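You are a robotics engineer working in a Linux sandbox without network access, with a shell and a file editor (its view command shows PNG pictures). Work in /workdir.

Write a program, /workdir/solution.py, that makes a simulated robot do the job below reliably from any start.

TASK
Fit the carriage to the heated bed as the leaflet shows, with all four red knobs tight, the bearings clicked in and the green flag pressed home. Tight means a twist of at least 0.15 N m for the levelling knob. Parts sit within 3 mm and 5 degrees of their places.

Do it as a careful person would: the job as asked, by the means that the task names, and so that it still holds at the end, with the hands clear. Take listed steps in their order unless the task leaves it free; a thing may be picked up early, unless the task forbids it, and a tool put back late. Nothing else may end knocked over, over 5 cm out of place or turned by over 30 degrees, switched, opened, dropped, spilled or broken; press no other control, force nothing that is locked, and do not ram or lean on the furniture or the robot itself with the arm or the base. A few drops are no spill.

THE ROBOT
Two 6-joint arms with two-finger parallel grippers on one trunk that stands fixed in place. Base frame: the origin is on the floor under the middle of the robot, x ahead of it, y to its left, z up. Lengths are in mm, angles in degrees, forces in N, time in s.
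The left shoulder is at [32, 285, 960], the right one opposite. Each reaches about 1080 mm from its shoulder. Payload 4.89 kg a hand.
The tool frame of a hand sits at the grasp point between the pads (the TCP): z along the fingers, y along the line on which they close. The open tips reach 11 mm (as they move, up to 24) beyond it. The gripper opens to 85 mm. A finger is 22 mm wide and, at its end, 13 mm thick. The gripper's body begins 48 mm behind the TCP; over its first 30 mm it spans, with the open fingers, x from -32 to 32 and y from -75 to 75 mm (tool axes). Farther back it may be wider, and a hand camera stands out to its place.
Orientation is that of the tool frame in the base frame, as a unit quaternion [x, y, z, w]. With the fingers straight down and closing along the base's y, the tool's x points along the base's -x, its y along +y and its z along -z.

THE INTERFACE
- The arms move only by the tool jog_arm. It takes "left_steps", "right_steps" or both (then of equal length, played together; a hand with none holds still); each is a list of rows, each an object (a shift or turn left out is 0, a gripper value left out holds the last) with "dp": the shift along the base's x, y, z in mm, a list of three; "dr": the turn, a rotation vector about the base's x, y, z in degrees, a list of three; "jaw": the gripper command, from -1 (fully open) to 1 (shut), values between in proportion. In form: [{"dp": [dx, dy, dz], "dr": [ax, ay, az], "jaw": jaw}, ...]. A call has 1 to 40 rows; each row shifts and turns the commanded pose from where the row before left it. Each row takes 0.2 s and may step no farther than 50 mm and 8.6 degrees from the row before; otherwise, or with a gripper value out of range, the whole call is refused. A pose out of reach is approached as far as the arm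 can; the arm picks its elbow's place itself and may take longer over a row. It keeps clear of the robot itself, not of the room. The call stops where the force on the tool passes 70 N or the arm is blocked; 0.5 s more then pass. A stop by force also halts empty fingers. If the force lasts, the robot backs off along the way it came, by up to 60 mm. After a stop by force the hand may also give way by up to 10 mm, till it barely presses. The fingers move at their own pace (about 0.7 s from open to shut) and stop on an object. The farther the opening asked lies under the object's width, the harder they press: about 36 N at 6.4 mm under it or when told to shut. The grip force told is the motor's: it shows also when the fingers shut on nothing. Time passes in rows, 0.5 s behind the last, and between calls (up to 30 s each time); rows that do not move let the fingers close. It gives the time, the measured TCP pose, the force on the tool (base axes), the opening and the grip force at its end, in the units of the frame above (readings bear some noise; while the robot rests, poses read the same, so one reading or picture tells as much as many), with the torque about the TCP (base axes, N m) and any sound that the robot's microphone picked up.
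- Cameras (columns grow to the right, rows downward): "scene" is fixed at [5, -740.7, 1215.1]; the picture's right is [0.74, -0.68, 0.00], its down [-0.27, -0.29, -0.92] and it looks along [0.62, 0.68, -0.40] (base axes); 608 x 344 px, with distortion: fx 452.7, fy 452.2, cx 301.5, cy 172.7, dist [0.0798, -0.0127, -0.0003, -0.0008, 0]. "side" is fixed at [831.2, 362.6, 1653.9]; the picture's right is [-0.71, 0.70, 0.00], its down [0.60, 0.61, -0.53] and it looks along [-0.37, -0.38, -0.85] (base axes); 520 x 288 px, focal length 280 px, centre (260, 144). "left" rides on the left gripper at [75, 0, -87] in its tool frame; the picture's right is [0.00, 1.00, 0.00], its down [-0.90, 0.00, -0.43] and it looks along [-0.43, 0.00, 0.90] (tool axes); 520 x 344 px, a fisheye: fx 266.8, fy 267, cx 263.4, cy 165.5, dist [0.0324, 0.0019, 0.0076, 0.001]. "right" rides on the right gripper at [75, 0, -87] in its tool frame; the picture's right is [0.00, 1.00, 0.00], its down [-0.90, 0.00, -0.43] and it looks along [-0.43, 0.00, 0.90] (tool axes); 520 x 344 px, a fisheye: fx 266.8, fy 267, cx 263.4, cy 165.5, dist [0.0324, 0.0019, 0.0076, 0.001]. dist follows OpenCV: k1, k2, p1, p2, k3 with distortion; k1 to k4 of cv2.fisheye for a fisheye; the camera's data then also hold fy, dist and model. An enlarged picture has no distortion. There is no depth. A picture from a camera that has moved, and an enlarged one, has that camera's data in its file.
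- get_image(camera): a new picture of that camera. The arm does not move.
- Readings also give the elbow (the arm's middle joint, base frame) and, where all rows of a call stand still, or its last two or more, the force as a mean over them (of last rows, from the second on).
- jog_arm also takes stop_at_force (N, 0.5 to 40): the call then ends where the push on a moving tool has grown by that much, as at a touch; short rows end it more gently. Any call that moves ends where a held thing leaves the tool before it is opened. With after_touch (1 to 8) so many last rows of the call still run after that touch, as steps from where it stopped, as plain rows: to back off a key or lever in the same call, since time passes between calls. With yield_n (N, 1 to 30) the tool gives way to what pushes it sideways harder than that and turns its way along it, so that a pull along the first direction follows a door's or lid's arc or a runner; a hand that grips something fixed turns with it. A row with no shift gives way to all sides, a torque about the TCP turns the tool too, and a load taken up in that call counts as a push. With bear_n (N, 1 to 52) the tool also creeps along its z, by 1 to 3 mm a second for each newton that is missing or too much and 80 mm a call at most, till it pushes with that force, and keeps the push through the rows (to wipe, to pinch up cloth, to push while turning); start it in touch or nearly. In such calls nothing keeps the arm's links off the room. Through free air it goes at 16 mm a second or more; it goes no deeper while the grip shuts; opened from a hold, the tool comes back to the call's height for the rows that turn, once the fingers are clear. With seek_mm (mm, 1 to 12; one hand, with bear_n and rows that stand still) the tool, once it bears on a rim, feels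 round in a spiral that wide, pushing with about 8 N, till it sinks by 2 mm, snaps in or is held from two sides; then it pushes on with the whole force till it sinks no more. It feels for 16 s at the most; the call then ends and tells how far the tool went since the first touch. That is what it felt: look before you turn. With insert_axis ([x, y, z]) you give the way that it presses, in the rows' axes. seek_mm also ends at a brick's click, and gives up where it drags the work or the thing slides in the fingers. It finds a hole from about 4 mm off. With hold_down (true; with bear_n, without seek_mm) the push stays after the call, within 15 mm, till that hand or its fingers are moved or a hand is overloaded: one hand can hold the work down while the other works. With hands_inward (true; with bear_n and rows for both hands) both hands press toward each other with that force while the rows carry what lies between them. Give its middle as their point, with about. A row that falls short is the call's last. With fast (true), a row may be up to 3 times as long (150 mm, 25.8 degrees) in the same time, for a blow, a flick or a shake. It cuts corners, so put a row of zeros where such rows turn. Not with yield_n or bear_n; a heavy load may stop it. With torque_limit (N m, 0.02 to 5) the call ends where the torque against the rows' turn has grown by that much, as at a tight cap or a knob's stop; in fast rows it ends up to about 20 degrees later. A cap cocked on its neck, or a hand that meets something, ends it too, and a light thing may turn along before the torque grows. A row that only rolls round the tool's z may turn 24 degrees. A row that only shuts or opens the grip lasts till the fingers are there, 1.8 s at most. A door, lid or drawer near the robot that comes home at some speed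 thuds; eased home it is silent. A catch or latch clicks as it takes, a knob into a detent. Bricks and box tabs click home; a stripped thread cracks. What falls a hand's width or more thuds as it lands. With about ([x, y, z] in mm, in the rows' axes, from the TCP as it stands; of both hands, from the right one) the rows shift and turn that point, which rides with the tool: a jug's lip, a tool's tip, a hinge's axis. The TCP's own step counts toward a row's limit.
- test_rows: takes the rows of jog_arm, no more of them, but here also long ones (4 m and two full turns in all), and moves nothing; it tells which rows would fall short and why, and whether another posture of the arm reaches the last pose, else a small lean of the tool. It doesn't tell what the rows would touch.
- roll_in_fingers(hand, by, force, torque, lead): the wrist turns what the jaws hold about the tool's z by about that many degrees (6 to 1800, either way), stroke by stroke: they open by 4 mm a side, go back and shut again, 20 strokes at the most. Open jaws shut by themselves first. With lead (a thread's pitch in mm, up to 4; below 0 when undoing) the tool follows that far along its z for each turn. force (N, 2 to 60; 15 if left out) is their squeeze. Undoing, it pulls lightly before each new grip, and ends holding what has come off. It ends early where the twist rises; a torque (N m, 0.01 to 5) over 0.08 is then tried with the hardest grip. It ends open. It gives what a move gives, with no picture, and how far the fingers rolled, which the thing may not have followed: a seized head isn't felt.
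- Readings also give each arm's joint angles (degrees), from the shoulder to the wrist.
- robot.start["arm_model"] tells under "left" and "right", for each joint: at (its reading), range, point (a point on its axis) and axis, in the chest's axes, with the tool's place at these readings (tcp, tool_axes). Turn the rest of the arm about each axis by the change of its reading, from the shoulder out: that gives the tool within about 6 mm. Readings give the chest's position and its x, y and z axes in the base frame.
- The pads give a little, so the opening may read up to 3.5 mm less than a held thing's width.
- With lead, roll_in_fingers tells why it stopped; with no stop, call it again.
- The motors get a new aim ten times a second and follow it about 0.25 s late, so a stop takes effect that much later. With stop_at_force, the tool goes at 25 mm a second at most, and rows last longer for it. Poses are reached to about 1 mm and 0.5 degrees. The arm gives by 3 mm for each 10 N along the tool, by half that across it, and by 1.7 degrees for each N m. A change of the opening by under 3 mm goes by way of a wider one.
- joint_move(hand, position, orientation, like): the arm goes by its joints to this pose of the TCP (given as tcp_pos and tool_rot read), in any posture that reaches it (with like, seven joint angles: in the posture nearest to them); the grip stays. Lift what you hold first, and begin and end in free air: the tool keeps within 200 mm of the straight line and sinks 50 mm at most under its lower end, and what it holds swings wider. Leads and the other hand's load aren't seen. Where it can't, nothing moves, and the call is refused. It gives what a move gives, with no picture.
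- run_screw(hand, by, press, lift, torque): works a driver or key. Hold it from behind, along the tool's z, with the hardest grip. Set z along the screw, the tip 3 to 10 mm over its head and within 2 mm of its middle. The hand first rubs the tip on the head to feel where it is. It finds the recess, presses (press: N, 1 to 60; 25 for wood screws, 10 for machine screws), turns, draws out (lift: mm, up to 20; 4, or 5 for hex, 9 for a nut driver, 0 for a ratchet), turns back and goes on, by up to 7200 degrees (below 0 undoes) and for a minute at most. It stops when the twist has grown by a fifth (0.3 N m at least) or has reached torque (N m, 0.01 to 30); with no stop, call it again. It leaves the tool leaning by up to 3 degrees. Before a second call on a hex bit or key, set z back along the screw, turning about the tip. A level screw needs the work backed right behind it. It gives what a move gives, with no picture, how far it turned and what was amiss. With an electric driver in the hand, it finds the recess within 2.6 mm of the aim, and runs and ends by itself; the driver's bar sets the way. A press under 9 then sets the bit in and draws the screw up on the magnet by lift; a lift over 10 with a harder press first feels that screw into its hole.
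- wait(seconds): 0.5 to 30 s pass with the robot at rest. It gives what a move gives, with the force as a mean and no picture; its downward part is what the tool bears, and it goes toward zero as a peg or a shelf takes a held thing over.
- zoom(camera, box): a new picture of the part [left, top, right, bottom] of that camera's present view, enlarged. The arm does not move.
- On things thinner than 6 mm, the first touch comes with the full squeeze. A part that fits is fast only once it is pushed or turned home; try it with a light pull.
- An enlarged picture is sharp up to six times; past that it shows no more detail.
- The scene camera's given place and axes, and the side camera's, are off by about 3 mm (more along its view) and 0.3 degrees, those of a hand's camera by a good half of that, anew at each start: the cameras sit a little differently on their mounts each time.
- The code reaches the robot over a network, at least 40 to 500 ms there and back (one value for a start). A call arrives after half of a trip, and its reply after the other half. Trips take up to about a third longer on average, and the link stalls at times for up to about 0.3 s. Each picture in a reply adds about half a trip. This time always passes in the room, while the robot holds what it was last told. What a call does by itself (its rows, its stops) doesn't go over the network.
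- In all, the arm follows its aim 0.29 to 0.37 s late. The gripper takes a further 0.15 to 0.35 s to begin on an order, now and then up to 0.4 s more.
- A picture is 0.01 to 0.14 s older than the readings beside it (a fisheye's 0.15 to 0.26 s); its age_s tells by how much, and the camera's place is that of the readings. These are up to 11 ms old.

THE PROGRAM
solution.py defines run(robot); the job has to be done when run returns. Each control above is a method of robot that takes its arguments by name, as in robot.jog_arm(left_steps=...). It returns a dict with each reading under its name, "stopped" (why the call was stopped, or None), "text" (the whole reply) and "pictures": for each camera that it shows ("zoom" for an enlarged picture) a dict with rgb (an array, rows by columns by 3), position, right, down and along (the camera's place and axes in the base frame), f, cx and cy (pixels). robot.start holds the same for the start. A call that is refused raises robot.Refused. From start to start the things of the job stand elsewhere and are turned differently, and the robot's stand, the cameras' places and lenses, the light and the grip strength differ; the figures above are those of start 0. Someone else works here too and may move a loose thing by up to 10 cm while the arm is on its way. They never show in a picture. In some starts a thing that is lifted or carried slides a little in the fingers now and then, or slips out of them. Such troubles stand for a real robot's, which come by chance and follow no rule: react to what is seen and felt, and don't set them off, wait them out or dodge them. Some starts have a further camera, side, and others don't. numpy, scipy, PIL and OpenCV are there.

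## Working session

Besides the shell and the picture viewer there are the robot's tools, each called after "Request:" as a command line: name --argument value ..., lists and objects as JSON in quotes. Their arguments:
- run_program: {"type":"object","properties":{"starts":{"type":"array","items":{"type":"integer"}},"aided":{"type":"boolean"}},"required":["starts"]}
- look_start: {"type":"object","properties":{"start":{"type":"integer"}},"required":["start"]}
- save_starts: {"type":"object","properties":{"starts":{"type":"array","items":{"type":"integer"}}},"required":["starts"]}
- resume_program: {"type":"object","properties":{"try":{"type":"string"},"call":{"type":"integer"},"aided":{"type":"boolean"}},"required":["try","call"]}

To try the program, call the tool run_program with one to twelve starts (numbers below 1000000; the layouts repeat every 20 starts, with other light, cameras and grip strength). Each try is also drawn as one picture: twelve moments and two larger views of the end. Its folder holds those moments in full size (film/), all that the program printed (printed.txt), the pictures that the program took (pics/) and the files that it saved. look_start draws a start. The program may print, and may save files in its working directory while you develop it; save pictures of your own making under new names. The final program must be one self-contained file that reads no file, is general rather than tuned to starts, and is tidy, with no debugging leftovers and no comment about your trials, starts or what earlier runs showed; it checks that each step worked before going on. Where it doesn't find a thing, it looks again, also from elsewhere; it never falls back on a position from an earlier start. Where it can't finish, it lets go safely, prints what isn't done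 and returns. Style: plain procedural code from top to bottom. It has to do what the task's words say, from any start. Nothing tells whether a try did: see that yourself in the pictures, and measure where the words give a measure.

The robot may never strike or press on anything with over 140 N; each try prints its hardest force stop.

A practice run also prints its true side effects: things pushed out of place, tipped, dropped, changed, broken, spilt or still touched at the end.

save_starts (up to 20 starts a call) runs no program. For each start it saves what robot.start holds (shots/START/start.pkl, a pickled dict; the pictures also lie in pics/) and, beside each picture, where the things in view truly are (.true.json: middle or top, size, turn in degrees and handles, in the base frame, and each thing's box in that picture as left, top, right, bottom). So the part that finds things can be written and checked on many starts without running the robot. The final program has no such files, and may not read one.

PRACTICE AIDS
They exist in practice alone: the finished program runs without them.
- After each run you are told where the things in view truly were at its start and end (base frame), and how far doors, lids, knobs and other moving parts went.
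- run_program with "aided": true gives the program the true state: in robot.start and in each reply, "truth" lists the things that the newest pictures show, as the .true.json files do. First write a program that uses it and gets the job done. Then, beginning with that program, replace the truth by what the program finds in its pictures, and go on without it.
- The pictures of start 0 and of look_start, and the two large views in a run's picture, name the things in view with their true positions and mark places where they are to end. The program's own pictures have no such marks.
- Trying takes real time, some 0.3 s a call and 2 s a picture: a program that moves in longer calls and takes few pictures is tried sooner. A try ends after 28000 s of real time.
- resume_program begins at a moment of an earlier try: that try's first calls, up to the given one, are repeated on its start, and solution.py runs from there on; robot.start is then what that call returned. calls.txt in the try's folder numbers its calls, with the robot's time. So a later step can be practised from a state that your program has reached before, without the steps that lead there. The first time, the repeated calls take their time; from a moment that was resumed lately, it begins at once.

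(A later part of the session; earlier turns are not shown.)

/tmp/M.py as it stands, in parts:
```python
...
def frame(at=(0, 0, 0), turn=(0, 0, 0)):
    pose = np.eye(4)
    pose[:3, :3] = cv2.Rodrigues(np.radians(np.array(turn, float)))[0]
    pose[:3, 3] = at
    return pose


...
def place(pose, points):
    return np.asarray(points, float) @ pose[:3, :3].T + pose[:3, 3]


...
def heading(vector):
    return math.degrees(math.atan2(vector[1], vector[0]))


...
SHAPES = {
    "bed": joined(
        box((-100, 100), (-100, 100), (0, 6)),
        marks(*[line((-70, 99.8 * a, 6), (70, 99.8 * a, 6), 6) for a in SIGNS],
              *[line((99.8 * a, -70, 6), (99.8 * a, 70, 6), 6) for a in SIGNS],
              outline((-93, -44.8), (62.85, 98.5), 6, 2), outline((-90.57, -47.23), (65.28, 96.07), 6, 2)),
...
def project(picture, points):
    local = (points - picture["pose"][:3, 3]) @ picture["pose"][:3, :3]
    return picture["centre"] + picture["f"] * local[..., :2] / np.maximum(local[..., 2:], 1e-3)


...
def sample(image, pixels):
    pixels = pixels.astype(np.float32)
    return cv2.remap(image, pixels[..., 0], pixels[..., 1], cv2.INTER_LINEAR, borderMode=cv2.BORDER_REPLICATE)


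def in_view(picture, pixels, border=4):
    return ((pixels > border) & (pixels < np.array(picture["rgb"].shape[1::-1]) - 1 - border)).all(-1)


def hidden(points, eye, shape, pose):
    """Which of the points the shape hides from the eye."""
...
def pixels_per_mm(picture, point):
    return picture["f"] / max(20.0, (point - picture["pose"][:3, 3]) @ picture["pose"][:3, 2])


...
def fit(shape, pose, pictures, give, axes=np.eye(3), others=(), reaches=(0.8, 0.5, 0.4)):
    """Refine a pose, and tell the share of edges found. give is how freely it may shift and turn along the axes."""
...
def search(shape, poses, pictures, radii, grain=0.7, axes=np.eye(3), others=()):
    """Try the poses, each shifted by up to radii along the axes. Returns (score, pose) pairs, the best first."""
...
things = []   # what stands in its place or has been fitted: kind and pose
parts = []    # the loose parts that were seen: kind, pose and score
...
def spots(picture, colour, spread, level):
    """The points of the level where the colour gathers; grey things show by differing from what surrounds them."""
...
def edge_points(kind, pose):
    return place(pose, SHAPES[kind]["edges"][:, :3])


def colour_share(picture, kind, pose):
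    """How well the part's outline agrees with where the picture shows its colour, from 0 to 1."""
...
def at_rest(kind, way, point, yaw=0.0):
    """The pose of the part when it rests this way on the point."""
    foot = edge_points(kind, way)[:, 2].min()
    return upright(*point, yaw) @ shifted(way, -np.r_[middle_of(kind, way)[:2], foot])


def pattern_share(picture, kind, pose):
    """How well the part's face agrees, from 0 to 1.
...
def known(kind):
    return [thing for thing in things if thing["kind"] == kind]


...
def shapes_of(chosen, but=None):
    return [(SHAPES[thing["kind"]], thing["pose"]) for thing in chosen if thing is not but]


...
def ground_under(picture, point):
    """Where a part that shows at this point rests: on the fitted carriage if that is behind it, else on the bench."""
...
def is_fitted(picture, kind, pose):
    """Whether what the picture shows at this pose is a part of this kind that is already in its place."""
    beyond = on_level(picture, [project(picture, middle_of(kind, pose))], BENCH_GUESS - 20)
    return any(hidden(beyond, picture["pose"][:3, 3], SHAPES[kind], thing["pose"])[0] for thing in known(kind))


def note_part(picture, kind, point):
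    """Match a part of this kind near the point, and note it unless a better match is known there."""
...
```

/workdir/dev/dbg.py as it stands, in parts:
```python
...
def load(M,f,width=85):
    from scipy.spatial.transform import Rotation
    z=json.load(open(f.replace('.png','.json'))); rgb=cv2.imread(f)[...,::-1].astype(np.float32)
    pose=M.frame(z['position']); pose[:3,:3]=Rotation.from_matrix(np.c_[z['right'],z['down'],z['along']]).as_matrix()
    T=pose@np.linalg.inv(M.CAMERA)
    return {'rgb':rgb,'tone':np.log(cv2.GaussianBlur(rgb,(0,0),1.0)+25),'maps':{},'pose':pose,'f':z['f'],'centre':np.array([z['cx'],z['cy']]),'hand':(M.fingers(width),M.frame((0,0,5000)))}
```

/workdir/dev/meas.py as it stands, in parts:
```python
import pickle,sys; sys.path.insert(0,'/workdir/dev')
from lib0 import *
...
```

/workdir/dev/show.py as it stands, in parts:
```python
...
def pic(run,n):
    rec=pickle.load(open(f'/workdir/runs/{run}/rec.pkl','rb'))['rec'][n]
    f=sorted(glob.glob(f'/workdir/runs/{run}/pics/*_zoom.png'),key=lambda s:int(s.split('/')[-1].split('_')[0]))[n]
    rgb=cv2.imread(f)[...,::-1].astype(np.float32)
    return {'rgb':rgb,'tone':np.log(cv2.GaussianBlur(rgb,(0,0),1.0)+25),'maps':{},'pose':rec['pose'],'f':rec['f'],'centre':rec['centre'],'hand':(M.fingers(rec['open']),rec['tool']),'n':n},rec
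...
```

```bash
cd /workdir; python3 dev/show.py /tmp/a.png 4 380 024_start130 95r 96r 98r 99r 024_start125 103r 104r 024_start137 123r 124r 024_start131 85r 86r 024_start136 90r 91r; awk '$1>=1856 && $1<=2000' runs/024_start137/log.txt | cut -c1-120 | head -20; grep -n "stock" runs/024_start137/log.txt | sed -n 6p | cut -c100-300
```

```text
1865   stock #117 cpu 1 [('fl', 0.4), ('be', 0.07)]
1875   stock #118 cpu 1 [('fl', 0.4), ('be', 0.08)]
1879   stock #119 cpu 1 [('fl', 0.41), ('be', 0.08)]
1885   stock #120 cpu 1 [('fl', 0.41), ('be', 0.08)]
1896   stock #121 cpu 0 [('fl', 0.41), ('be', 0.08)]
1906   stock #122 cpu 1 [('fl', 0.41), ('be', 0.27)]
1922   locate bearing #124 sc 0.27 True [717.9,68.1,750.0][-107.9,16.2,125.9] top 760.8 cpu 0
1922   plan right cost 7.0 w 15 open 26 lean 8 cpu 2
1935     pick_up #125 share 0.96 col 1.00
1939     pick_up #126 share 0.96 col 1.00
1947   pick True open 14.9
1953   inhand #127 steady 0.83  d [-0.4,1.2,-0.0][-0.0,0.0,-0.1]
1953   base #128 0.76 [-0.5,-0.3,0.0][0.0,-0.0,-0.0]
1967     JOG right touch ['heard: snap'] [461.3,16.5,795.5] open 14.9 F [-1.0, -0.9, 1.5]
1967   push gap 0.3 xy [-0.4,-0.1] F [0.28, -0.3, 0.02] ['heard: snap']
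1985   push gap 0.8 xy [0.4,-0.7] F [0.21, -0.12, -0.12] ['heard: snap']
1986   press_home True
1986 TRY bearing ok
2000   locate flag #130 sc 0.41 True [743.8,235.7,739.1][0.0,0.0,10.7] top 775.1 cpu 1
2000   plan left cost 2.7 w 18 open 29 lean 0 cpu 0
', 0.63), ('lo', 0.72), ('lo', 0.7), ('lo', 0.68), ('fl', 0.37), ('sh', 0.62), ('be', 0.4), ('be', 0.28), ('be', 0.1)]
```

View /tmp/a.png

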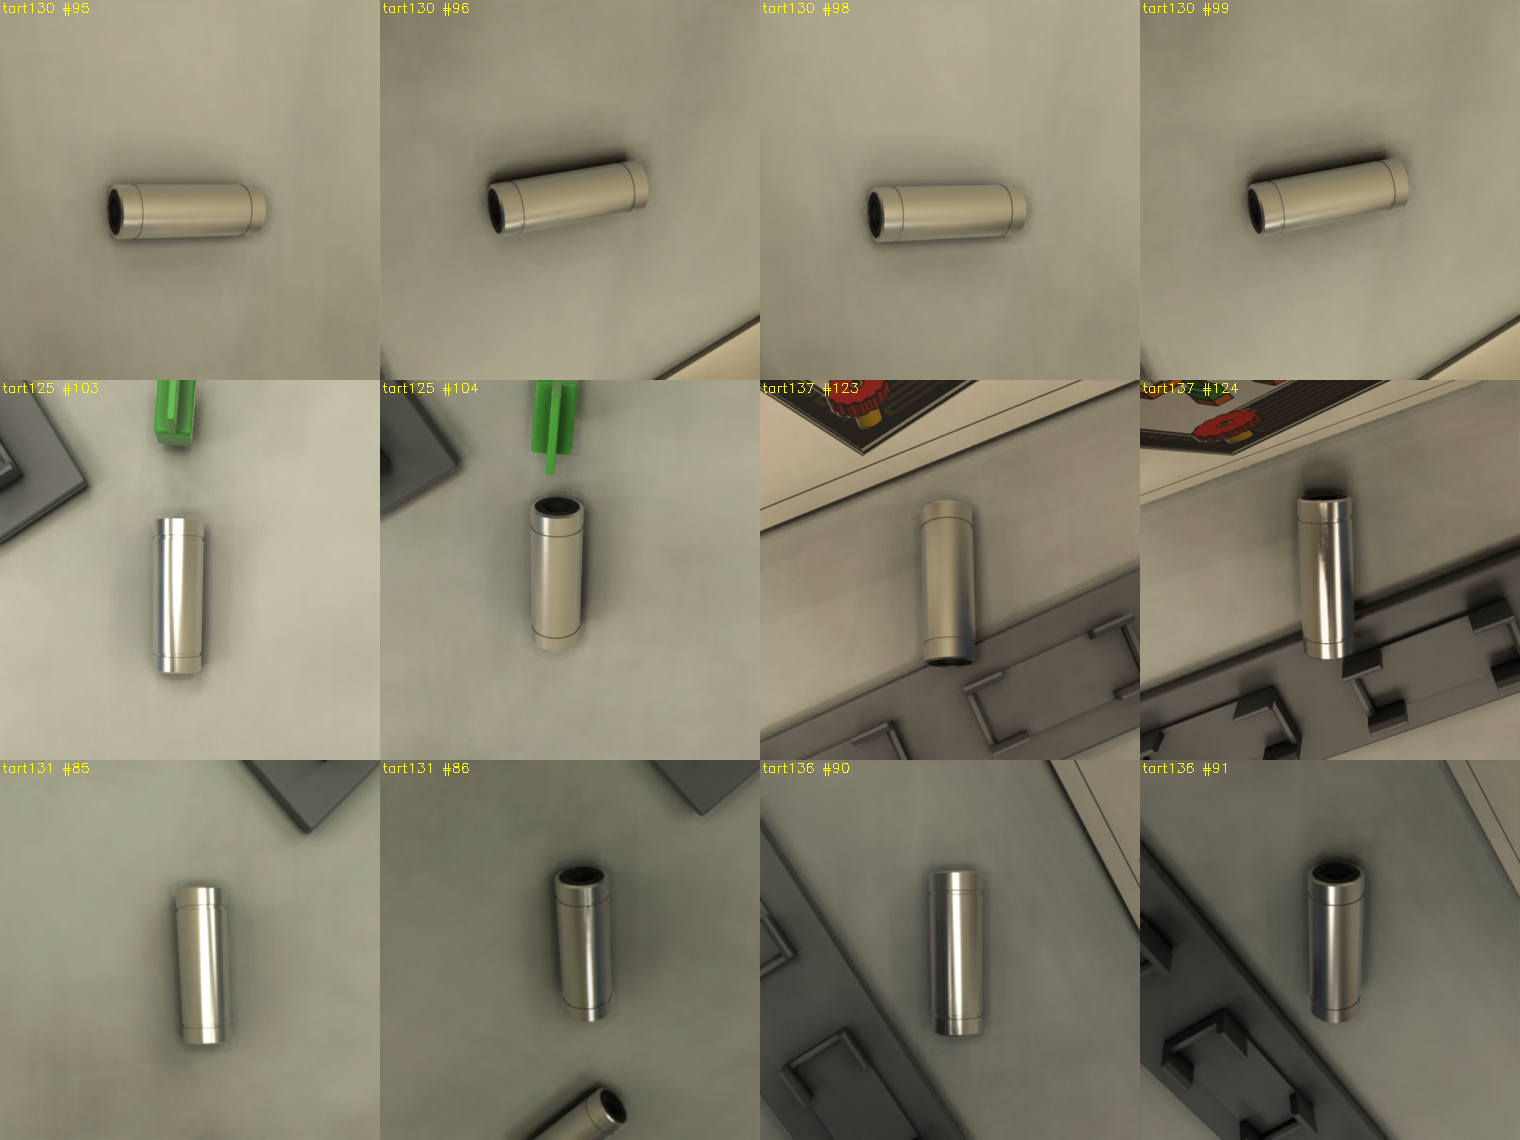

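```bash
cd /workdir; cat > /tmp/s1.py <<'EOF'
import sys,glob,re; sys.path[:0]=['/tmp','/workdir/dev']
import M,dbg,show,numpy as np,pickle,cv2
run='024_start137'; D=pickle.load(open(f'runs/{run}/rec.pkl','rb'))
M.things[:]=[t for t in D['things'] if t['kind'] not in M.COUNTS]
T=M.frame([717.9,68.1,750.0],[-107.9,16.2,125.9]); ims=[]
for n in [int(x) for x in re.findall(r'stock #(\d+)',open(f'runs/{run}/log.txt').read())]:
    p,_=show.pic(run,n); u=M.project(p,T[:3,3])
    if not M.in_view(p,u,20): continue
    sp=M.spots(p,'grey',6,748); d=np.linalg.norm(sp[:,:2]-T[:2,3],axis=1).min()
    M.parts[:]=[]; M.note_part(p,'bearing',np.r_[T[:2,3],748])
    sh,T2=M.fit(M.SHAPES['bearing'],T,[p],M.ON_BENCH)[::-1]
    print(n,p['rgb'].shape,'px/mm %.2f'%M.pixels_per_mm(p,T[:3,3]),'nearest spot %.0f of %d'%(d,len(sp)),'noted',[round(float(q['score']),2) for q in M.parts],'edge %.2f'%sh,'pattern %.2f'%M.pattern_share(p,'bearing',T2),'hid',M.hidden(T[None,:3,3],p['pose'][:3,3],*p['hand'])[0])
    c=cv2.getRectSubPix(p['rgb'][...,::-1].astype(np.uint8),(120,120),tuple(map(float,u))); c=cv2.resize(c,(300,300),interpolation=cv2.INTER_CUBIC); cv2.putText(c,str(n),(2,12),0,0.5,(0,255,255),1); ims.append(c)
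while len(ims)%5: ims.append(ims[0]*0)
cv2.imwrite('/tmp/a.png',np.vstack([np.hstack(ims[i:i+5]) for i in range(0,len(ims),5)]))
EOF
python3 /tmp/s1.py
```

```text
17 (520, 520, 3) px/mm 1.33 nearest spot 10 of 33 noted [0.07] edge 0.63 pattern 0.44 hid False
73 (520, 520, 3) px/mm 1.26 nearest spot 22 of 28 noted [0.12] edge 0.75 pattern 0.00 hid False
97 (520, 520, 3) px/mm 1.32 nearest spot 9 of 36 noted [0.07] edge 0.66 pattern 0.40 hid False
107 (520, 520, 3) px/mm 1.32 nearest spot 10 of 35 noted [] edge 0.67 pattern 0.44 hid False
116 (520, 520, 3) px/mm 1.32 nearest spot 10 of 34 noted [0.09] edge 0.67 pattern 0.44 hid False
122 (520, 520, 3) px/mm 1.55 nearest spot 16 of 25 noted [0.26] edge 0.86 pattern 0.76 hid False
```

View /tmp/a.png

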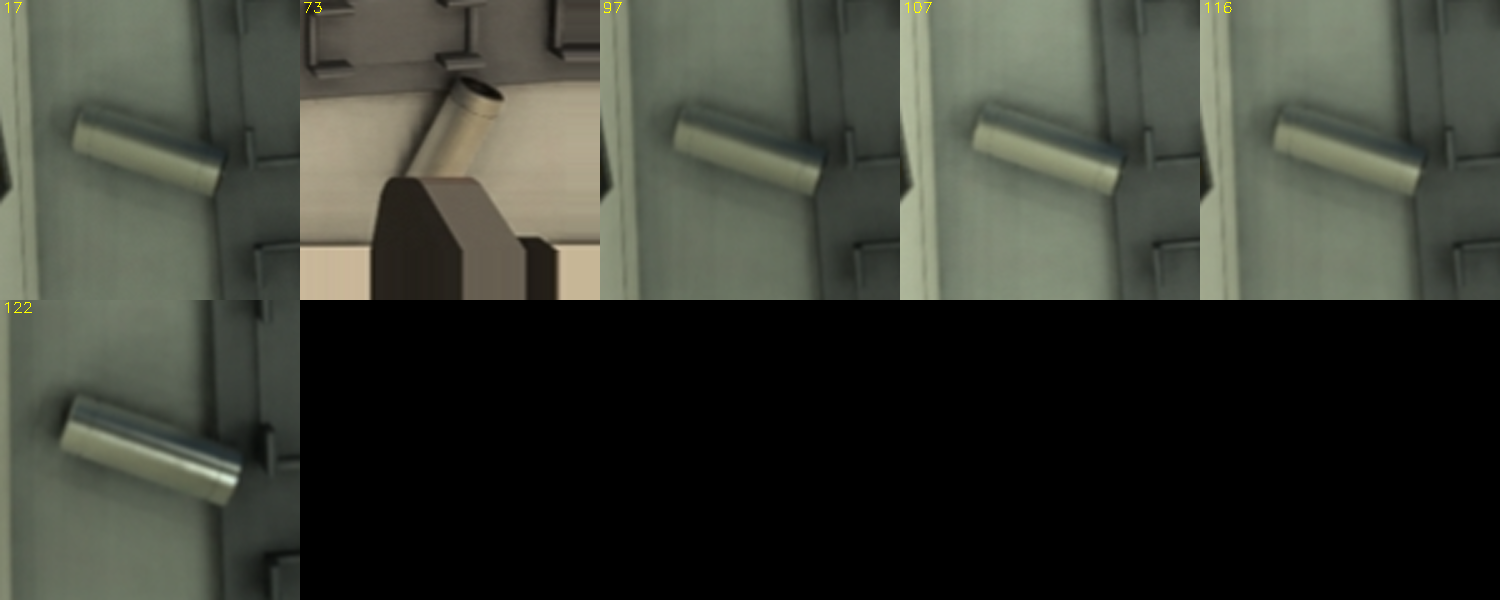

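```bash
cd /workdir; ls -d runs/*/pics | wc -l; for d in runs/*/pics; do echo -n "$(echo $d | cut -d/ -f2):$(ls $d | wc -l) "; done; cat > /tmp/d1.py <<'EOF'
import sys,glob,re; sys.path[:0]=['/tmp','/workdir/dev']
import M,dbg,show,numpy as np,pickle,cv2
from numpy.linalg import inv,norm
out=[]
for d in sorted(glob.glob('/workdir/runs/'+sys.argv[1])):
    run=d.split('/')[-1]; D=pickle.load(open(d+'/rec.pkl','rb')); L=open(d+'/log.txt').read().splitlines()
    fixed=[t for t in D['things'] if t['kind'] not in M.COUNTS]; fitted=[t for t in D['things'] if t['kind'] in M.COUNTS]
    locs=[(i,M.frame(eval(m.group(1)),eval(m.group(2)))) for i,l in enumerate(L) if (m:=re.search(r'locate bearing #\d+ sc \S+ True (\[.*?\])(\[.*?\])',l))]
    if not locs: continue
    done=0
    for i,l in enumerate(L):
        if re.search(r'TRY .* ok',l): done+=1
        m=re.search(r'stock #(\d+)',l)
        if not m: continue
        M.things[:]=fixed+fitted[:done]; n=int(m.group(1)); p,_=show.pic(run,n); kind='bearing'
        bed,eye=M.known('bed')[0]['pose'],p['pose'][:3,3]
        pts=M.spots(p,'grey',6,bed[2,3]+8); pts=pts[(abs(M.place(inv(bed),pts)[:,:2]-(-40,170))<(440,350)).all(1)]
        for shape,pose in [p['hand']]+M.shapes_of(M.known('leaflet')+M.known(kind)): pts=pts[~M.hidden(pts,eye,shape,pose)]
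        truths=[T for j,T in locs if j>i]; cands=[]
        for pt in pts:
            g=M.ground_under(p,pt); grain=1.5
            poses=[M.at_rest(kind,M.LYING,g,yaw) for yaw in np.arange(0,180,7.5)]
            for sc,T in M.search(M.SHAPES[kind],poses,[p],(20,20,0),grain)[:4]:
                if M.is_fitted(p,kind,T): continue
                T2,sh=M.fit(M.SHAPES[kind],T,[p],M.ON_BENCH,reaches=(1.2,0.7,0.4))
                cands.append({'sc':sc,'T':T,'T2':T2,'share':sh,'spot':pt})
        out.append({'run':run,'n':n,'truths':truths,'cands':cands,'done':done,'bed':bed})
    print(run,len(out),flush=True)
pickle.dump(out,open(sys.argv[2],'wb'))
EOF
(python3 /tmp/d1.py '024_start12*' /tmp/d1a.pkl > /tmp/d1a.log & python3 /tmp/d1.py '024_start13*' /tmp/d1b.pkl; wait)
```

```text
18
002_start0:3 022_start100:64 023_start100:72 024_start125:238 024_start126:212 024_start128:288 024_start129:224 024_start130:228 024_start131:214 024_start132:214 024_start133:240 024_start134:292 024_start135:214 024_start136:234 024_start137:278 025_start134:2 026_start134:16 027_start134:116 024_start130 8
024_start131 14
024_start132 20
024_start133 28
024_start135 34
024_start136 42
024_start137 72
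```

```bash
cd /workdir; cat > /tmp/d2.py <<'EOF'
import sys,glob,re,math; sys.path[:0]=['/tmp','/workdir/dev']
import M,dbg,show,numpy as np,pickle,cv2
from numpy.linalg import inv,norm
def grid(p,T,zs,sins):
    towards=M.place(inv(T),p['pose'][:3,3]); a0=math.radians(M.heading(towards))
    u=np.array([math.cos(a0),math.sin(a0),0]); v=np.array([-u[1],u[0],0])
    pts=np.array([[7.5*s*v+7.5*math.sqrt(max(0,1-s*s))*u+(0,0,z) for s in sins] for z in zs])
    return M.sample(p['tone'],M.project(p,M.place(T,pts))).mean(2)
def feats(p,T):
    s=np.linspace(-0.9,0.9,13); t=grid(p,T,range(-15,16,5),s)
    across,along=abs(np.diff(t.mean(0))).sum(),t.std(0).mean()
    e=grid(p,T,(-27,-20,20,27),s); ends=min(abs(e[0]-e[1]).mean(),abs(e[2]-e[3]).mean())
    ends2=min((e[0]-e[1]).std(),(e[2]-e[3]).std())
    inner=max(abs(e[1]-t[0]).mean(),abs(e[2]-t[-1]).mean())
    o=grid(p,T,range(-15,16,5),(-1.5,1.5)); bright=t.mean(0).max()-o.mean(0).max()
    return dict(across=across,along=along,ends=ends,ends2=ends2,inner=inner,bright=bright,rng=np.ptp(t.mean(0)),col=M.colour_share(p,'bearing',T))
if __name__=='__main__':
  rows=[]
  for D in pickle.load(open('/tmp/d1a.pkl','rb'))+pickle.load(open('/tmp/d1b.pkl','rb')):
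    p,_=show.pic(D['run'],D['n'])
    for c in D['cands']:
        T=c['T2']; u=M.project(p,T[:3,3]); s=M.pixels_per_mm(p,T[:3,3])
        ds=[(norm(M.project(p,t[:3,3])-u)/s,abs(t[:3,2]@T[:3,2]),k) for k,t in enumerate(D['truths'])]
        d,al,k=min(ds,default=(99,0,-1))
        label=1 if d<5 and al>0.97 else 0 if d>25 else -1
        shown=M.in_view(p,M.project(p,M.edge_points('bearing',T))).mean()
        rows.append({'run':D['run'],'n':D['n'],'label':label,'k':k,'sc':c['sc'],'share':c['share'],'T':T,'shown':shown,'onbed':abs(M.place(inv(D['bed']),T[:3,3])[:2]).max()<100,**feats(p,T),'spot':tuple(c['spot'].round())})
  pickle.dump(rows,open('/tmp/d2.pkl','wb')); print(len(rows),sum(r['label']==1 for r in rows))
EOF
python3 /tmp/d2.py; cat > /tmp/d3.py <<'EOF'
import pickle,numpy as np,collections
rows=pickle.load(open('/tmp/d2.pkl','rb'))
def old(r): return r['sc']*r['share']*r['shown']*r['col']*np.clip((r['across']-3*r['along']-0.3)/0.8,0,1)*(0.5 if r['onbed'] else 1)
def report(f,name,show=0):
    pos=collections.defaultdict(float); neg=collections.defaultdict(float); ex={}
    for r in rows:
        v=f(r)
        if r['label']==1:
            key=(r['run'],r['n'],r['k'])
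            if v>=pos[key]: pos[key]=v; ex[key]=r
        if r['label']==0:
            key=(r['run'],r['n'],tuple((r['T'][:2,3]/15).round()))
            if v>=neg[key]: neg[key]=v; ex[key]=r
    P=sorted(pos,key=pos.get); N=sorted(neg,key=neg.get,reverse=True)
    print(name,'pos',len(P),np.round([pos[k] for k in P[:14]],2),'median %.2f'%np.median(list(pos.values())),'\n     neg',len(N),np.round([neg[k] for k in N[:14]],2))
    return [ex[k] for k in P],[ex[k] for k in N]
if __name__=='__main__':
    P,N=report(old,'old')
    for f in ('sc','share','across','along','ends','ends2','inner','bright','rng'):
        print(f,'pos',np.round(np.percentile([r[f] for r in P],[0,3,10,50,90,100]),2),'top neg',np.round(np.percentile([r[f] for r in N[:150]],[0,10,50,90,100]),2),'all neg',np.round(np.percentile([r[f] for r in N],[10,50,90,99]),2))
EOF
python3 /tmp/d3.py
```

```text
5931 467
old pos 98 [0.   0.   0.   0.   0.   0.   0.01 0.04 0.05 0.05 0.05 0.06 0.08 0.09] median 0.30 
     neg 2423 [0.18 0.17 0.15 0.14 0.14 0.13 0.13 0.12 0.12 0.12 0.11 0.11 0.1  0.1 ]
sc pos [0.29 0.33 0.38 0.53 0.63 0.74] top neg [0.19 0.31 0.41 0.55 0.64] all neg [0.27 0.38 0.48 0.58]
share pos [0.5  0.53 0.59 0.71 0.82 0.94] top neg [0.25 0.36 0.51 0.67 0.81] all neg [0.31 0.45 0.62 0.81]
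across pos [0.13 0.37 0.77 1.41 1.84 2.42] top neg [0.46 0.63 0.94 1.7  2.73] all neg [0.08 0.27 0.69 1.59]
along pos [0.01 0.01 0.02 0.03 0.13 0.23] top neg [0.01 0.03 0.07 0.16 0.44] all neg [0.03 0.11 0.29 0.49]
ends pos [0.01 0.03 0.09 0.23 0.3  0.53] top neg [0.   0.01 0.06 0.21 0.48] all neg [0.01 0.06 0.34 0.55]
ends2 pos [0.01 0.03 0.09 0.24 0.33 0.4 ] top neg [0.   0.   0.03 0.15 0.39] all neg [0.   0.03 0.13 0.27]
inner pos [0.01 0.02 0.02 0.06 0.2  0.75] top neg [0.   0.03 0.09 0.48 2.04] all neg [0.04 0.14 0.49 1.  ]
bright pos [-0.01  0.05  0.19  0.5   0.75  1.14] top neg [-1.29 -0.71 -0.08  0.32  0.97] all neg [-0.48 -0.04  0.09  0.42]
rng pos [0.12 0.28 0.47 0.85 1.08 1.38] top neg [0.21 0.29 0.55 1.13 2.  ] all neg [0.05 0.17 0.48 1.12]
```

```bash
cd /workdir; cat > /tmp/d4.py <<'EOF'
import sys; sys.path[:0]=['/tmp','/workdir/dev']
from d3 import *
import M,show,cv2,dbg
def sheet(rs,name='/tmp/a.png'):
    ims=[]
    for r in rs:
        p,_=show.pic(r['run'],r['n']); u=M.project(p,r['T'][:3,3])
        c=cv2.getRectSubPix(p['rgb'][...,::-1].astype(np.uint8),(100,100),tuple(map(float,u))); c=cv2.resize(c,(180,180),interpolation=cv2.INTER_CUBIC)
        for z in(-22.5,22.5):
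            q=(M.project(p,M.place(r['T'],(0,0,z)))-u)*1.8+90; cv2.circle(c,tuple(int(x) for x in q),2,(255,255,0),-1)
        cv2.putText(c,f"{r['run'][-3:]}#{r['n']} L{r['label']}",(2,12),0,0.4,(0,255,255),1); ims.append(c)
    while len(ims)%8: ims.append(ims[0]*0)
    cv2.imwrite(name,np.vstack([np.hstack(ims[i:i+8]) for i in range(0,len(ims),8)]))
if __name__=='__main__':
    P,N=report(old,'old'); sheet(P[:16]+N[:16])
    for r in P[:16]+N[:16]: print(r['label'],' '.join(f"{k} {r[k]:.2f}" for k in('sc','share','shown','col','across','along','ends','ends2','inner','bright','rng')))
EOF
python3 /tmp/d4.py
```

```text
old pos 98 [0.   0.   0.   0.   0.   0.   0.01 0.04 0.05 0.05 0.05 0.06 0.08 0.09] median 0.30 
     neg 2423 [0.18 0.17 0.15 0.14 0.14 0.13 0.13 0.12 0.12 0.12 0.11 0.11 0.1  0.1 ]
1 sc 0.53 share 0.74 shown 0.24 col 1.00 across 0.66 along 0.23 ends 0.20 ends2 0.24 inner 0.15 bright 0.07 rng 0.38
1 sc 0.46 share 0.63 shown 1.00 col 1.00 across 0.18 along 0.12 ends 0.16 ends2 0.02 inner 0.10 bright 0.05 rng 0.12
1 sc 0.51 share 0.57 shown 1.00 col 1.00 across 0.84 along 0.21 ends 0.33 ends2 0.20 inner 0.56 bright 0.37 rng 0.66
1 sc 0.37 share 0.69 shown 0.50 col 1.00 across 0.13 along 0.09 ends 0.02 ends2 0.03 inner 0.05 bright 0.05 rng 0.12
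1 sc 0.51 share 0.94 shown 0.10 col 1.00 across 0.20 along 0.05 ends 0.11 ends2 0.02 inner 0.45 bright -0.01 rng 0.19
1 sc 0.45 share 0.53 shown 0.50 col 1.00 across 0.39 along 0.22 ends 0.20 ends2 0.23 inner 0.16 bright 0.04 rng 0.28
1 sc 0.35 share 0.67 shown 1.00 col 1.00 across 0.91 along 0.19 ends 0.07 ends2 0.15 inner 0.32 bright -0.00 rng 0.68
1 sc 0.39 share 0.72 shown 0.85 col 1.00 across 0.52 along 0.02 ends 0.10 ends2 0.08 inner 0.02 bright 0.09 rng 0.34
1 sc 0.37 share 0.58 shown 1.00 col 1.00 across 0.62 along 0.04 ends 0.15 ends2 0.07 inner 0.03 bright 0.18 rng 0.40
1 sc 0.41 share 0.69 shown 0.50 col 1.00 across 1.00 along 0.13 ends 0.16 ends2 0.17 inner 0.18 bright 0.32 rng 0.74
1 sc 0.44 share 0.58 shown 0.96 col 1.00 across 0.54 along 0.02 ends 0.12 ends2 0.10 inner 0.05 bright 0.12 rng 0.33
1 sc 0.58 share 0.65 shown 0.50 col 1.00 across 0.78 along 0.08 ends 0.27 ends2 0.31 inner 0.24 bright 0.34 rng 0.46
1 sc 0.49 share 0.53 shown 0.50 col 1.00 across 0.88 along 0.03 ends 0.01 ends2 0.01 inner 0.02 bright 0.19 rng 0.47
1 sc 0.29 share 0.72 shown 1.00 col 1.00 across 0.76 along 0.04 ends 0.19 ends2 0.19 inner 0.02 bright 0.29 rng 0.51
1 sc 0.42 share 0.53 shown 0.50 col 1.00 across 1.35 along 0.06 ends 0.05 ends2 0.06 inner 0.05 bright 0.47 rng 0.73
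1 sc 0.33 share 0.67 shown 1.00 col 1.00 across 0.83 along 0.04 ends 0.19 ends2 0.18 inner 0.06 bright 0.20 rng 0.48
0 sc 0.45 share 0.81 shown 0.50 col 1.00 across 2.50 along 0.10 ends 0.07 ends2 0.10 inner 0.52 bright -0.12 rng 1.23
0 sc 0.55 share 0.61 shown 1.00 col 1.00 across 1.15 along 0.01 ends 0.01 ends2 0.01 inner 0.02 bright -1.29 rng 0.76
0 sc 0.54 share 0.62 shown 1.00 col 0.90 across 1.63 along 0.04 ends 0.09 ends2 0.12 inner 0.34 bright -0.47 rng 0.74
0 sc 0.52 share 0.56 shown 1.00 col 1.00 across 1.35 along 0.06 ends 0.08 ends2 0.05 inner 0.07 bright -1.12 rng 0.61
0 sc 0.51 share 0.64 shown 0.85 col 1.00 across 1.72 along 0.05 ends 0.05 ends2 0.04 inner 0.06 bright -0.65 rng 1.13
0 sc 0.40 share 0.66 shown 1.00 col 1.00 across 1.78 along 0.06 ends 0.11 ends2 0.07 inner 0.06 bright -0.91 rng 1.14
0 sc 0.40 share 0.64 shown 1.00 col 1.00 across 1.70 along 0.07 ends 0.13 ends2 0.10 inner 0.11 bright -0.99 rng 1.06
0 sc 0.48 share 0.58 shown 0.85 col 1.00 across 2.05 along 0.23 ends 0.09 ends2 0.12 inner 0.18 bright -0.67 rng 1.38
0 sc 0.56 share 0.70 shown 1.00 col 0.43 across 1.07 along 0.07 ends 0.12 ends2 0.04 inner 0.20 bright -0.15 rng 0.56
0 sc 0.42 share 0.57 shown 0.97 col 1.00 across 1.75 along 0.07 ends 0.12 ends2 0.10 inner 0.10 bright -0.91 rng 1.13
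0 sc 0.48 share 0.48 shown 0.50 col 1.00 across 1.69 along 0.20 ends 0.12 ends2 0.15 inner 0.29 bright 0.01 rng 1.10
0 sc 0.49 share 0.45 shown 1.00 col 1.00 across 1.83 along 0.09 ends 0.05 ends2 0.06 inner 0.11 bright -0.85 rng 1.07
0 sc 0.53 share 0.62 shown 1.00 col 1.00 across 1.08 along 0.09 ends 0.09 ends2 0.08 inner 0.08 bright 0.54 rng 0.92
0 sc 0.39 share 0.56 shown 0.94 col 1.00 across 2.73 along 0.10 ends 0.07 ends2 0.08 inner 0.10 bright 0.96 rng 2.00
0 sc 0.50 share 0.41 shown 1.00 col 1.00 across 1.40 along 0.04 ends 0.07 ends2 0.08 inner 0.07 bright -0.53 rng 1.20
0 sc 0.39 share 0.52 shown 1.00 col 1.00 across 1.52 along 0.12 ends 0.13 ends2 0.07 inner 0.38 bright -1.11 rng 0.81
```

View /tmp/a.png

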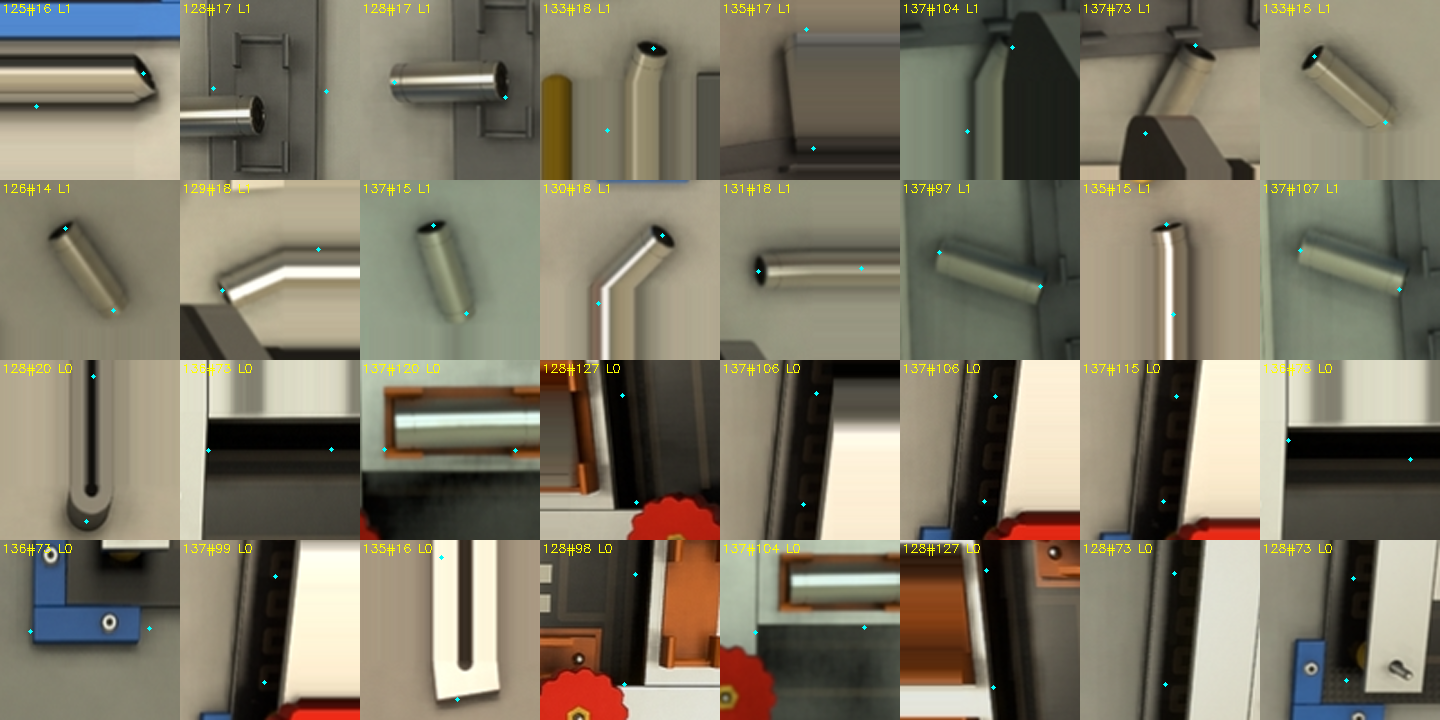

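```bash
cd /workdir; sed -i "s/return dict(across=across,/lv=t.mean(0).max()-np.median(p['tone'][::8,::8].mean(2))\n    return dict(level=lv,across=across,/" /tmp/d2.py; python3 /tmp/d2.py; cat > /tmp/d5.py <<'EOF'
import sys; sys.path[:0]=['/tmp','/workdir/dev']
import d3; from d3 import *
from d4 import sheet
d3.rows[:]=[r for r in rows if not(r['label']==1 and (r['shown']<0.8 or (r['run'][-3:],r['n'],r['across']<0.3)==('128',17,True)))]
c=lambda x,lo=0:np.clip(x,lo,1)
base=lambda r:r['sc']*r['share']*r['shown']*r['col']
P,N=report(old,'old')
for f in('level',): print(f,'pos',np.round(np.percentile([r[f] for r in P],[0,3,10,50,90,100]),2),'top neg',np.round(np.percentile([r[f] for r in N[:150]],[0,10,50,90,100]),2))
bed=lambda r:0.5 if r['onbed'] else 1
report(lambda r:base(r)*c((r['across']-3*r['along'])/0.6)*c(r['level']/0.3+0.5)*bed(r),'A')
report(lambda r:base(r)*c((r['across']-2*r['along'])/0.5)*c(r['level']/0.3+0.5)*c(r['ends2']/0.1)*bed(r),'B')
report(lambda r:base(r)*c((r['across']-2*r['along'])/0.5)*c(r['level']/0.3+0.5)*c(r['ends2']/0.1)*c(1.3-r['inner']/0.4,0.2)*bed(r),'C')
report(lambda r:base(r)*c((r['across']-3*r['along'])/0.5)*c(r['level']/0.3+0.5)*c(r['ends2']/(r['inner']+0.03))*bed(r),'D')
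P,N=report(lambda r:base(r)*c((r['across']-3*r['along'])/0.5)*c(r['bright']/0.3+0.7)*c(r['ends2']/(r['along']+0.05))*bed(r),'E')
P,N=report(lambda r:base(r)*c((r['across']-3*r['along'])/0.5)*c(r['level']/0.3+0.7)*c(r['ends2']/(r['along']+0.05))*bed(r),'F')
sheet(P[:8]+N[:16])
for r in P[:8]+N[:16]: print(r['label'],' '.join(f"{k} {r[k]:.2f}" for k in('sc','share','shown','col','across','along','ends','ends2','inner','bright','level')))
EOF
python3 /tmp/d5.py
```

```text
5931 467
old pos 77 [0.   0.01 0.04 0.05 0.05 0.09 0.12 0.12 0.13 0.13 0.14 0.14 0.17 0.19] median 0.34 
     neg 2423 [0.18 0.17 0.15 0.14 0.14 0.13 0.13 0.12 0.12 0.12 0.11 0.11 0.1  0.1 ]
level pos [-0.18  0.01  0.09  0.39  0.57  0.8 ] top neg [-1.35 -0.86 -0.19  0.36  0.56]
A pos 77 [0.   0.08 0.09 0.11 0.11 0.12 0.12 0.13 0.15 0.19 0.19 0.2  0.21 0.22] median 0.35 
     neg 2423 [0.23 0.2  0.19 0.18 0.16 0.16 0.15 0.15 0.15 0.14 0.13 0.13 0.13 0.13]
B pos 77 [0.   0.09 0.09 0.11 0.12 0.12 0.13 0.18 0.19 0.19 0.2  0.2  0.21 0.22] median 0.36 
     neg 2423 [0.26 0.13 0.12 0.11 0.11 0.1  0.1  0.09 0.09 0.09 0.09 0.09 0.09 0.08]
C pos 77 [0.   0.04 0.07 0.07 0.08 0.09 0.09 0.1  0.11 0.12 0.12 0.13 0.18 0.19] median 0.35 
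     neg 2423 [0.13 0.11 0.09 0.08 0.07 0.07 0.07 0.07 0.07 0.07 0.07 0.07 0.07 0.06]
D pos 77 [0.   0.03 0.06 0.06 0.07 0.08 0.11 0.11 0.12 0.12 0.13 0.13 0.18 0.19] median 0.35 
     neg 2423 [0.12 0.09 0.07 0.07 0.06 0.06 0.06 0.06 0.06 0.06 0.06 0.05 0.05 0.05]
E pos 77 [0.07 0.09 0.16 0.19 0.19 0.2  0.21 0.21 0.21 0.21 0.22 0.22 0.22 0.22] median 0.36 
     neg 2423 [0.16 0.12 0.09 0.07 0.07 0.06 0.06 0.05 0.05 0.05 0.05 0.05 0.05 0.05]
F pos 77 [0.01 0.09 0.13 0.16 0.16 0.16 0.17 0.17 0.19 0.19 0.2  0.21 0.22 0.22] median 0.36 
     neg 2423 [0.23 0.11 0.09 0.09 0.07 0.07 0.07 0.07 0.07 0.05 0.05 0.05 0.05 0.05]
1 sc 0.37 share 0.69 shown 1.00 col 1.00 across 0.90 along 0.19 ends 0.07 ends2 0.14 inner 0.33 bright -0.00 level -0.18
1 sc 0.51 share 0.57 shown 1.00 col 1.00 across 0.84 along 0.21 ends 0.33 ends2 0.20 inner 0.56 bright 0.37 level 0.09
1 sc 0.37 share 0.58 shown 1.00 col 1.00 across 0.62 along 0.04 ends 0.15 ends2 0.07 inner 0.03 bright 0.18 level 0.04
1 sc 0.39 share 0.72 shown 0.85 col 1.00 across 0.52 along 0.02 ends 0.10 ends2 0.08 inner 0.02 bright 0.09 level 0.01
1 sc 0.29 share 0.72 shown 1.00 col 1.00 across 0.76 along 0.04 ends 0.19 ends2 0.19 inner 0.02 bright 0.29 level 0.02
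1 sc 0.33 share 0.67 shown 1.00 col 1.00 across 0.83 along 0.04 ends 0.19 ends2 0.18 inner 0.06 bright 0.20 level 0.00
1 sc 0.31 share 0.68 shown 1.00 col 1.00 across 0.86 along 0.03 ends 0.18 ends2 0.17 inner 0.05 bright 0.21 level 0.03
1 sc 0.33 share 0.69 shown 1.00 col 1.00 across 0.87 along 0.03 ends 0.18 ends2 0.17 inner 0.04 bright 0.22 level 0.01
0 sc 0.45 share 0.58 shown 1.00 col 1.00 across 0.61 along 0.06 ends 0.08 ends2 0.11 inner 0.64 bright 0.00 level 0.35
0 sc 0.54 share 0.62 shown 1.00 col 0.90 across 1.63 along 0.04 ends 0.09 ends2 0.12 inner 0.34 bright -0.47 level 0.00
0 sc 0.53 share 0.62 shown 1.00 col 1.00 across 1.08 along 0.09 ends 0.09 ends2 0.08 inner 0.08 bright 0.54 level 0.18
0 sc 0.32 share 0.35 shown 1.00 col 1.00 across 0.63 along 0.05 ends 0.06 ends2 0.09 inner 0.20 bright -0.01 level 0.31
0 sc 0.41 share 0.65 shown 0.89 col 1.00 across 0.21 along 0.01 ends 0.04 ends2 0.05 inner 0.75 bright -0.00 level 0.44
0 sc 0.41 share 0.54 shown 0.89 col 1.00 across 2.88 along 0.08 ends 0.08 ends2 0.09 inner 0.11 bright 1.00 level 0.32
0 sc 0.48 share 0.48 shown 0.50 col 1.00 across 1.69 along 0.20 ends 0.12 ends2 0.15 inner 0.29 bright 0.01 level 0.52
0 sc 0.31 share 0.50 shown 1.00 col 1.00 across 0.85 along 0.03 ends 0.02 ends2 0.03 inner 0.08 bright -0.00 level 0.16
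0 sc 0.30 share 0.47 shown 1.00 col 1.00 across 0.60 along 0.07 ends 0.05 ends2 0.07 inner 0.06 bright 0.01 level 0.08
0 sc 0.44 share 0.75 shown 0.50 col 1.00 across 1.73 along 0.26 ends 0.17 ends2 0.26 inner 0.52 bright -0.07 level -0.09
0 sc 0.34 share 0.40 shown 0.81 col 0.95 across 1.20 along 0.06 ends 0.03 ends2 0.05 inner 0.20 bright 0.29 level 0.18
0 sc 0.51 share 0.60 shown 0.20 col 1.00 across 0.55 along 0.04 ends 0.03 ends2 0.09 inner 0.03 bright 0.00 level 0.33
0 sc 0.54 share 0.53 shown 0.74 col 0.56 across 2.01 along 0.15 ends 0.29 ends2 0.17 inner 0.63 bright 0.73 level 0.17
0 sc 0.31 share 0.56 shown 1.00 col 1.00 across 0.60 along 0.07 ends 0.04 ends2 0.04 inner 0.04 bright -0.00 level 0.21
0 sc 0.27 share 0.44 shown 1.00 col 1.00 across 0.72 along 0.13 ends 0.07 ends2 0.11 inner 0.09 bright 0.03 level 0.23
0 sc 0.45 share 0.47 shown 1.00 col 1.00 across 0.35 along 0.05 ends 0.07 ends2 0.08 inner 0.53 bright -0.34 level -0.01
```

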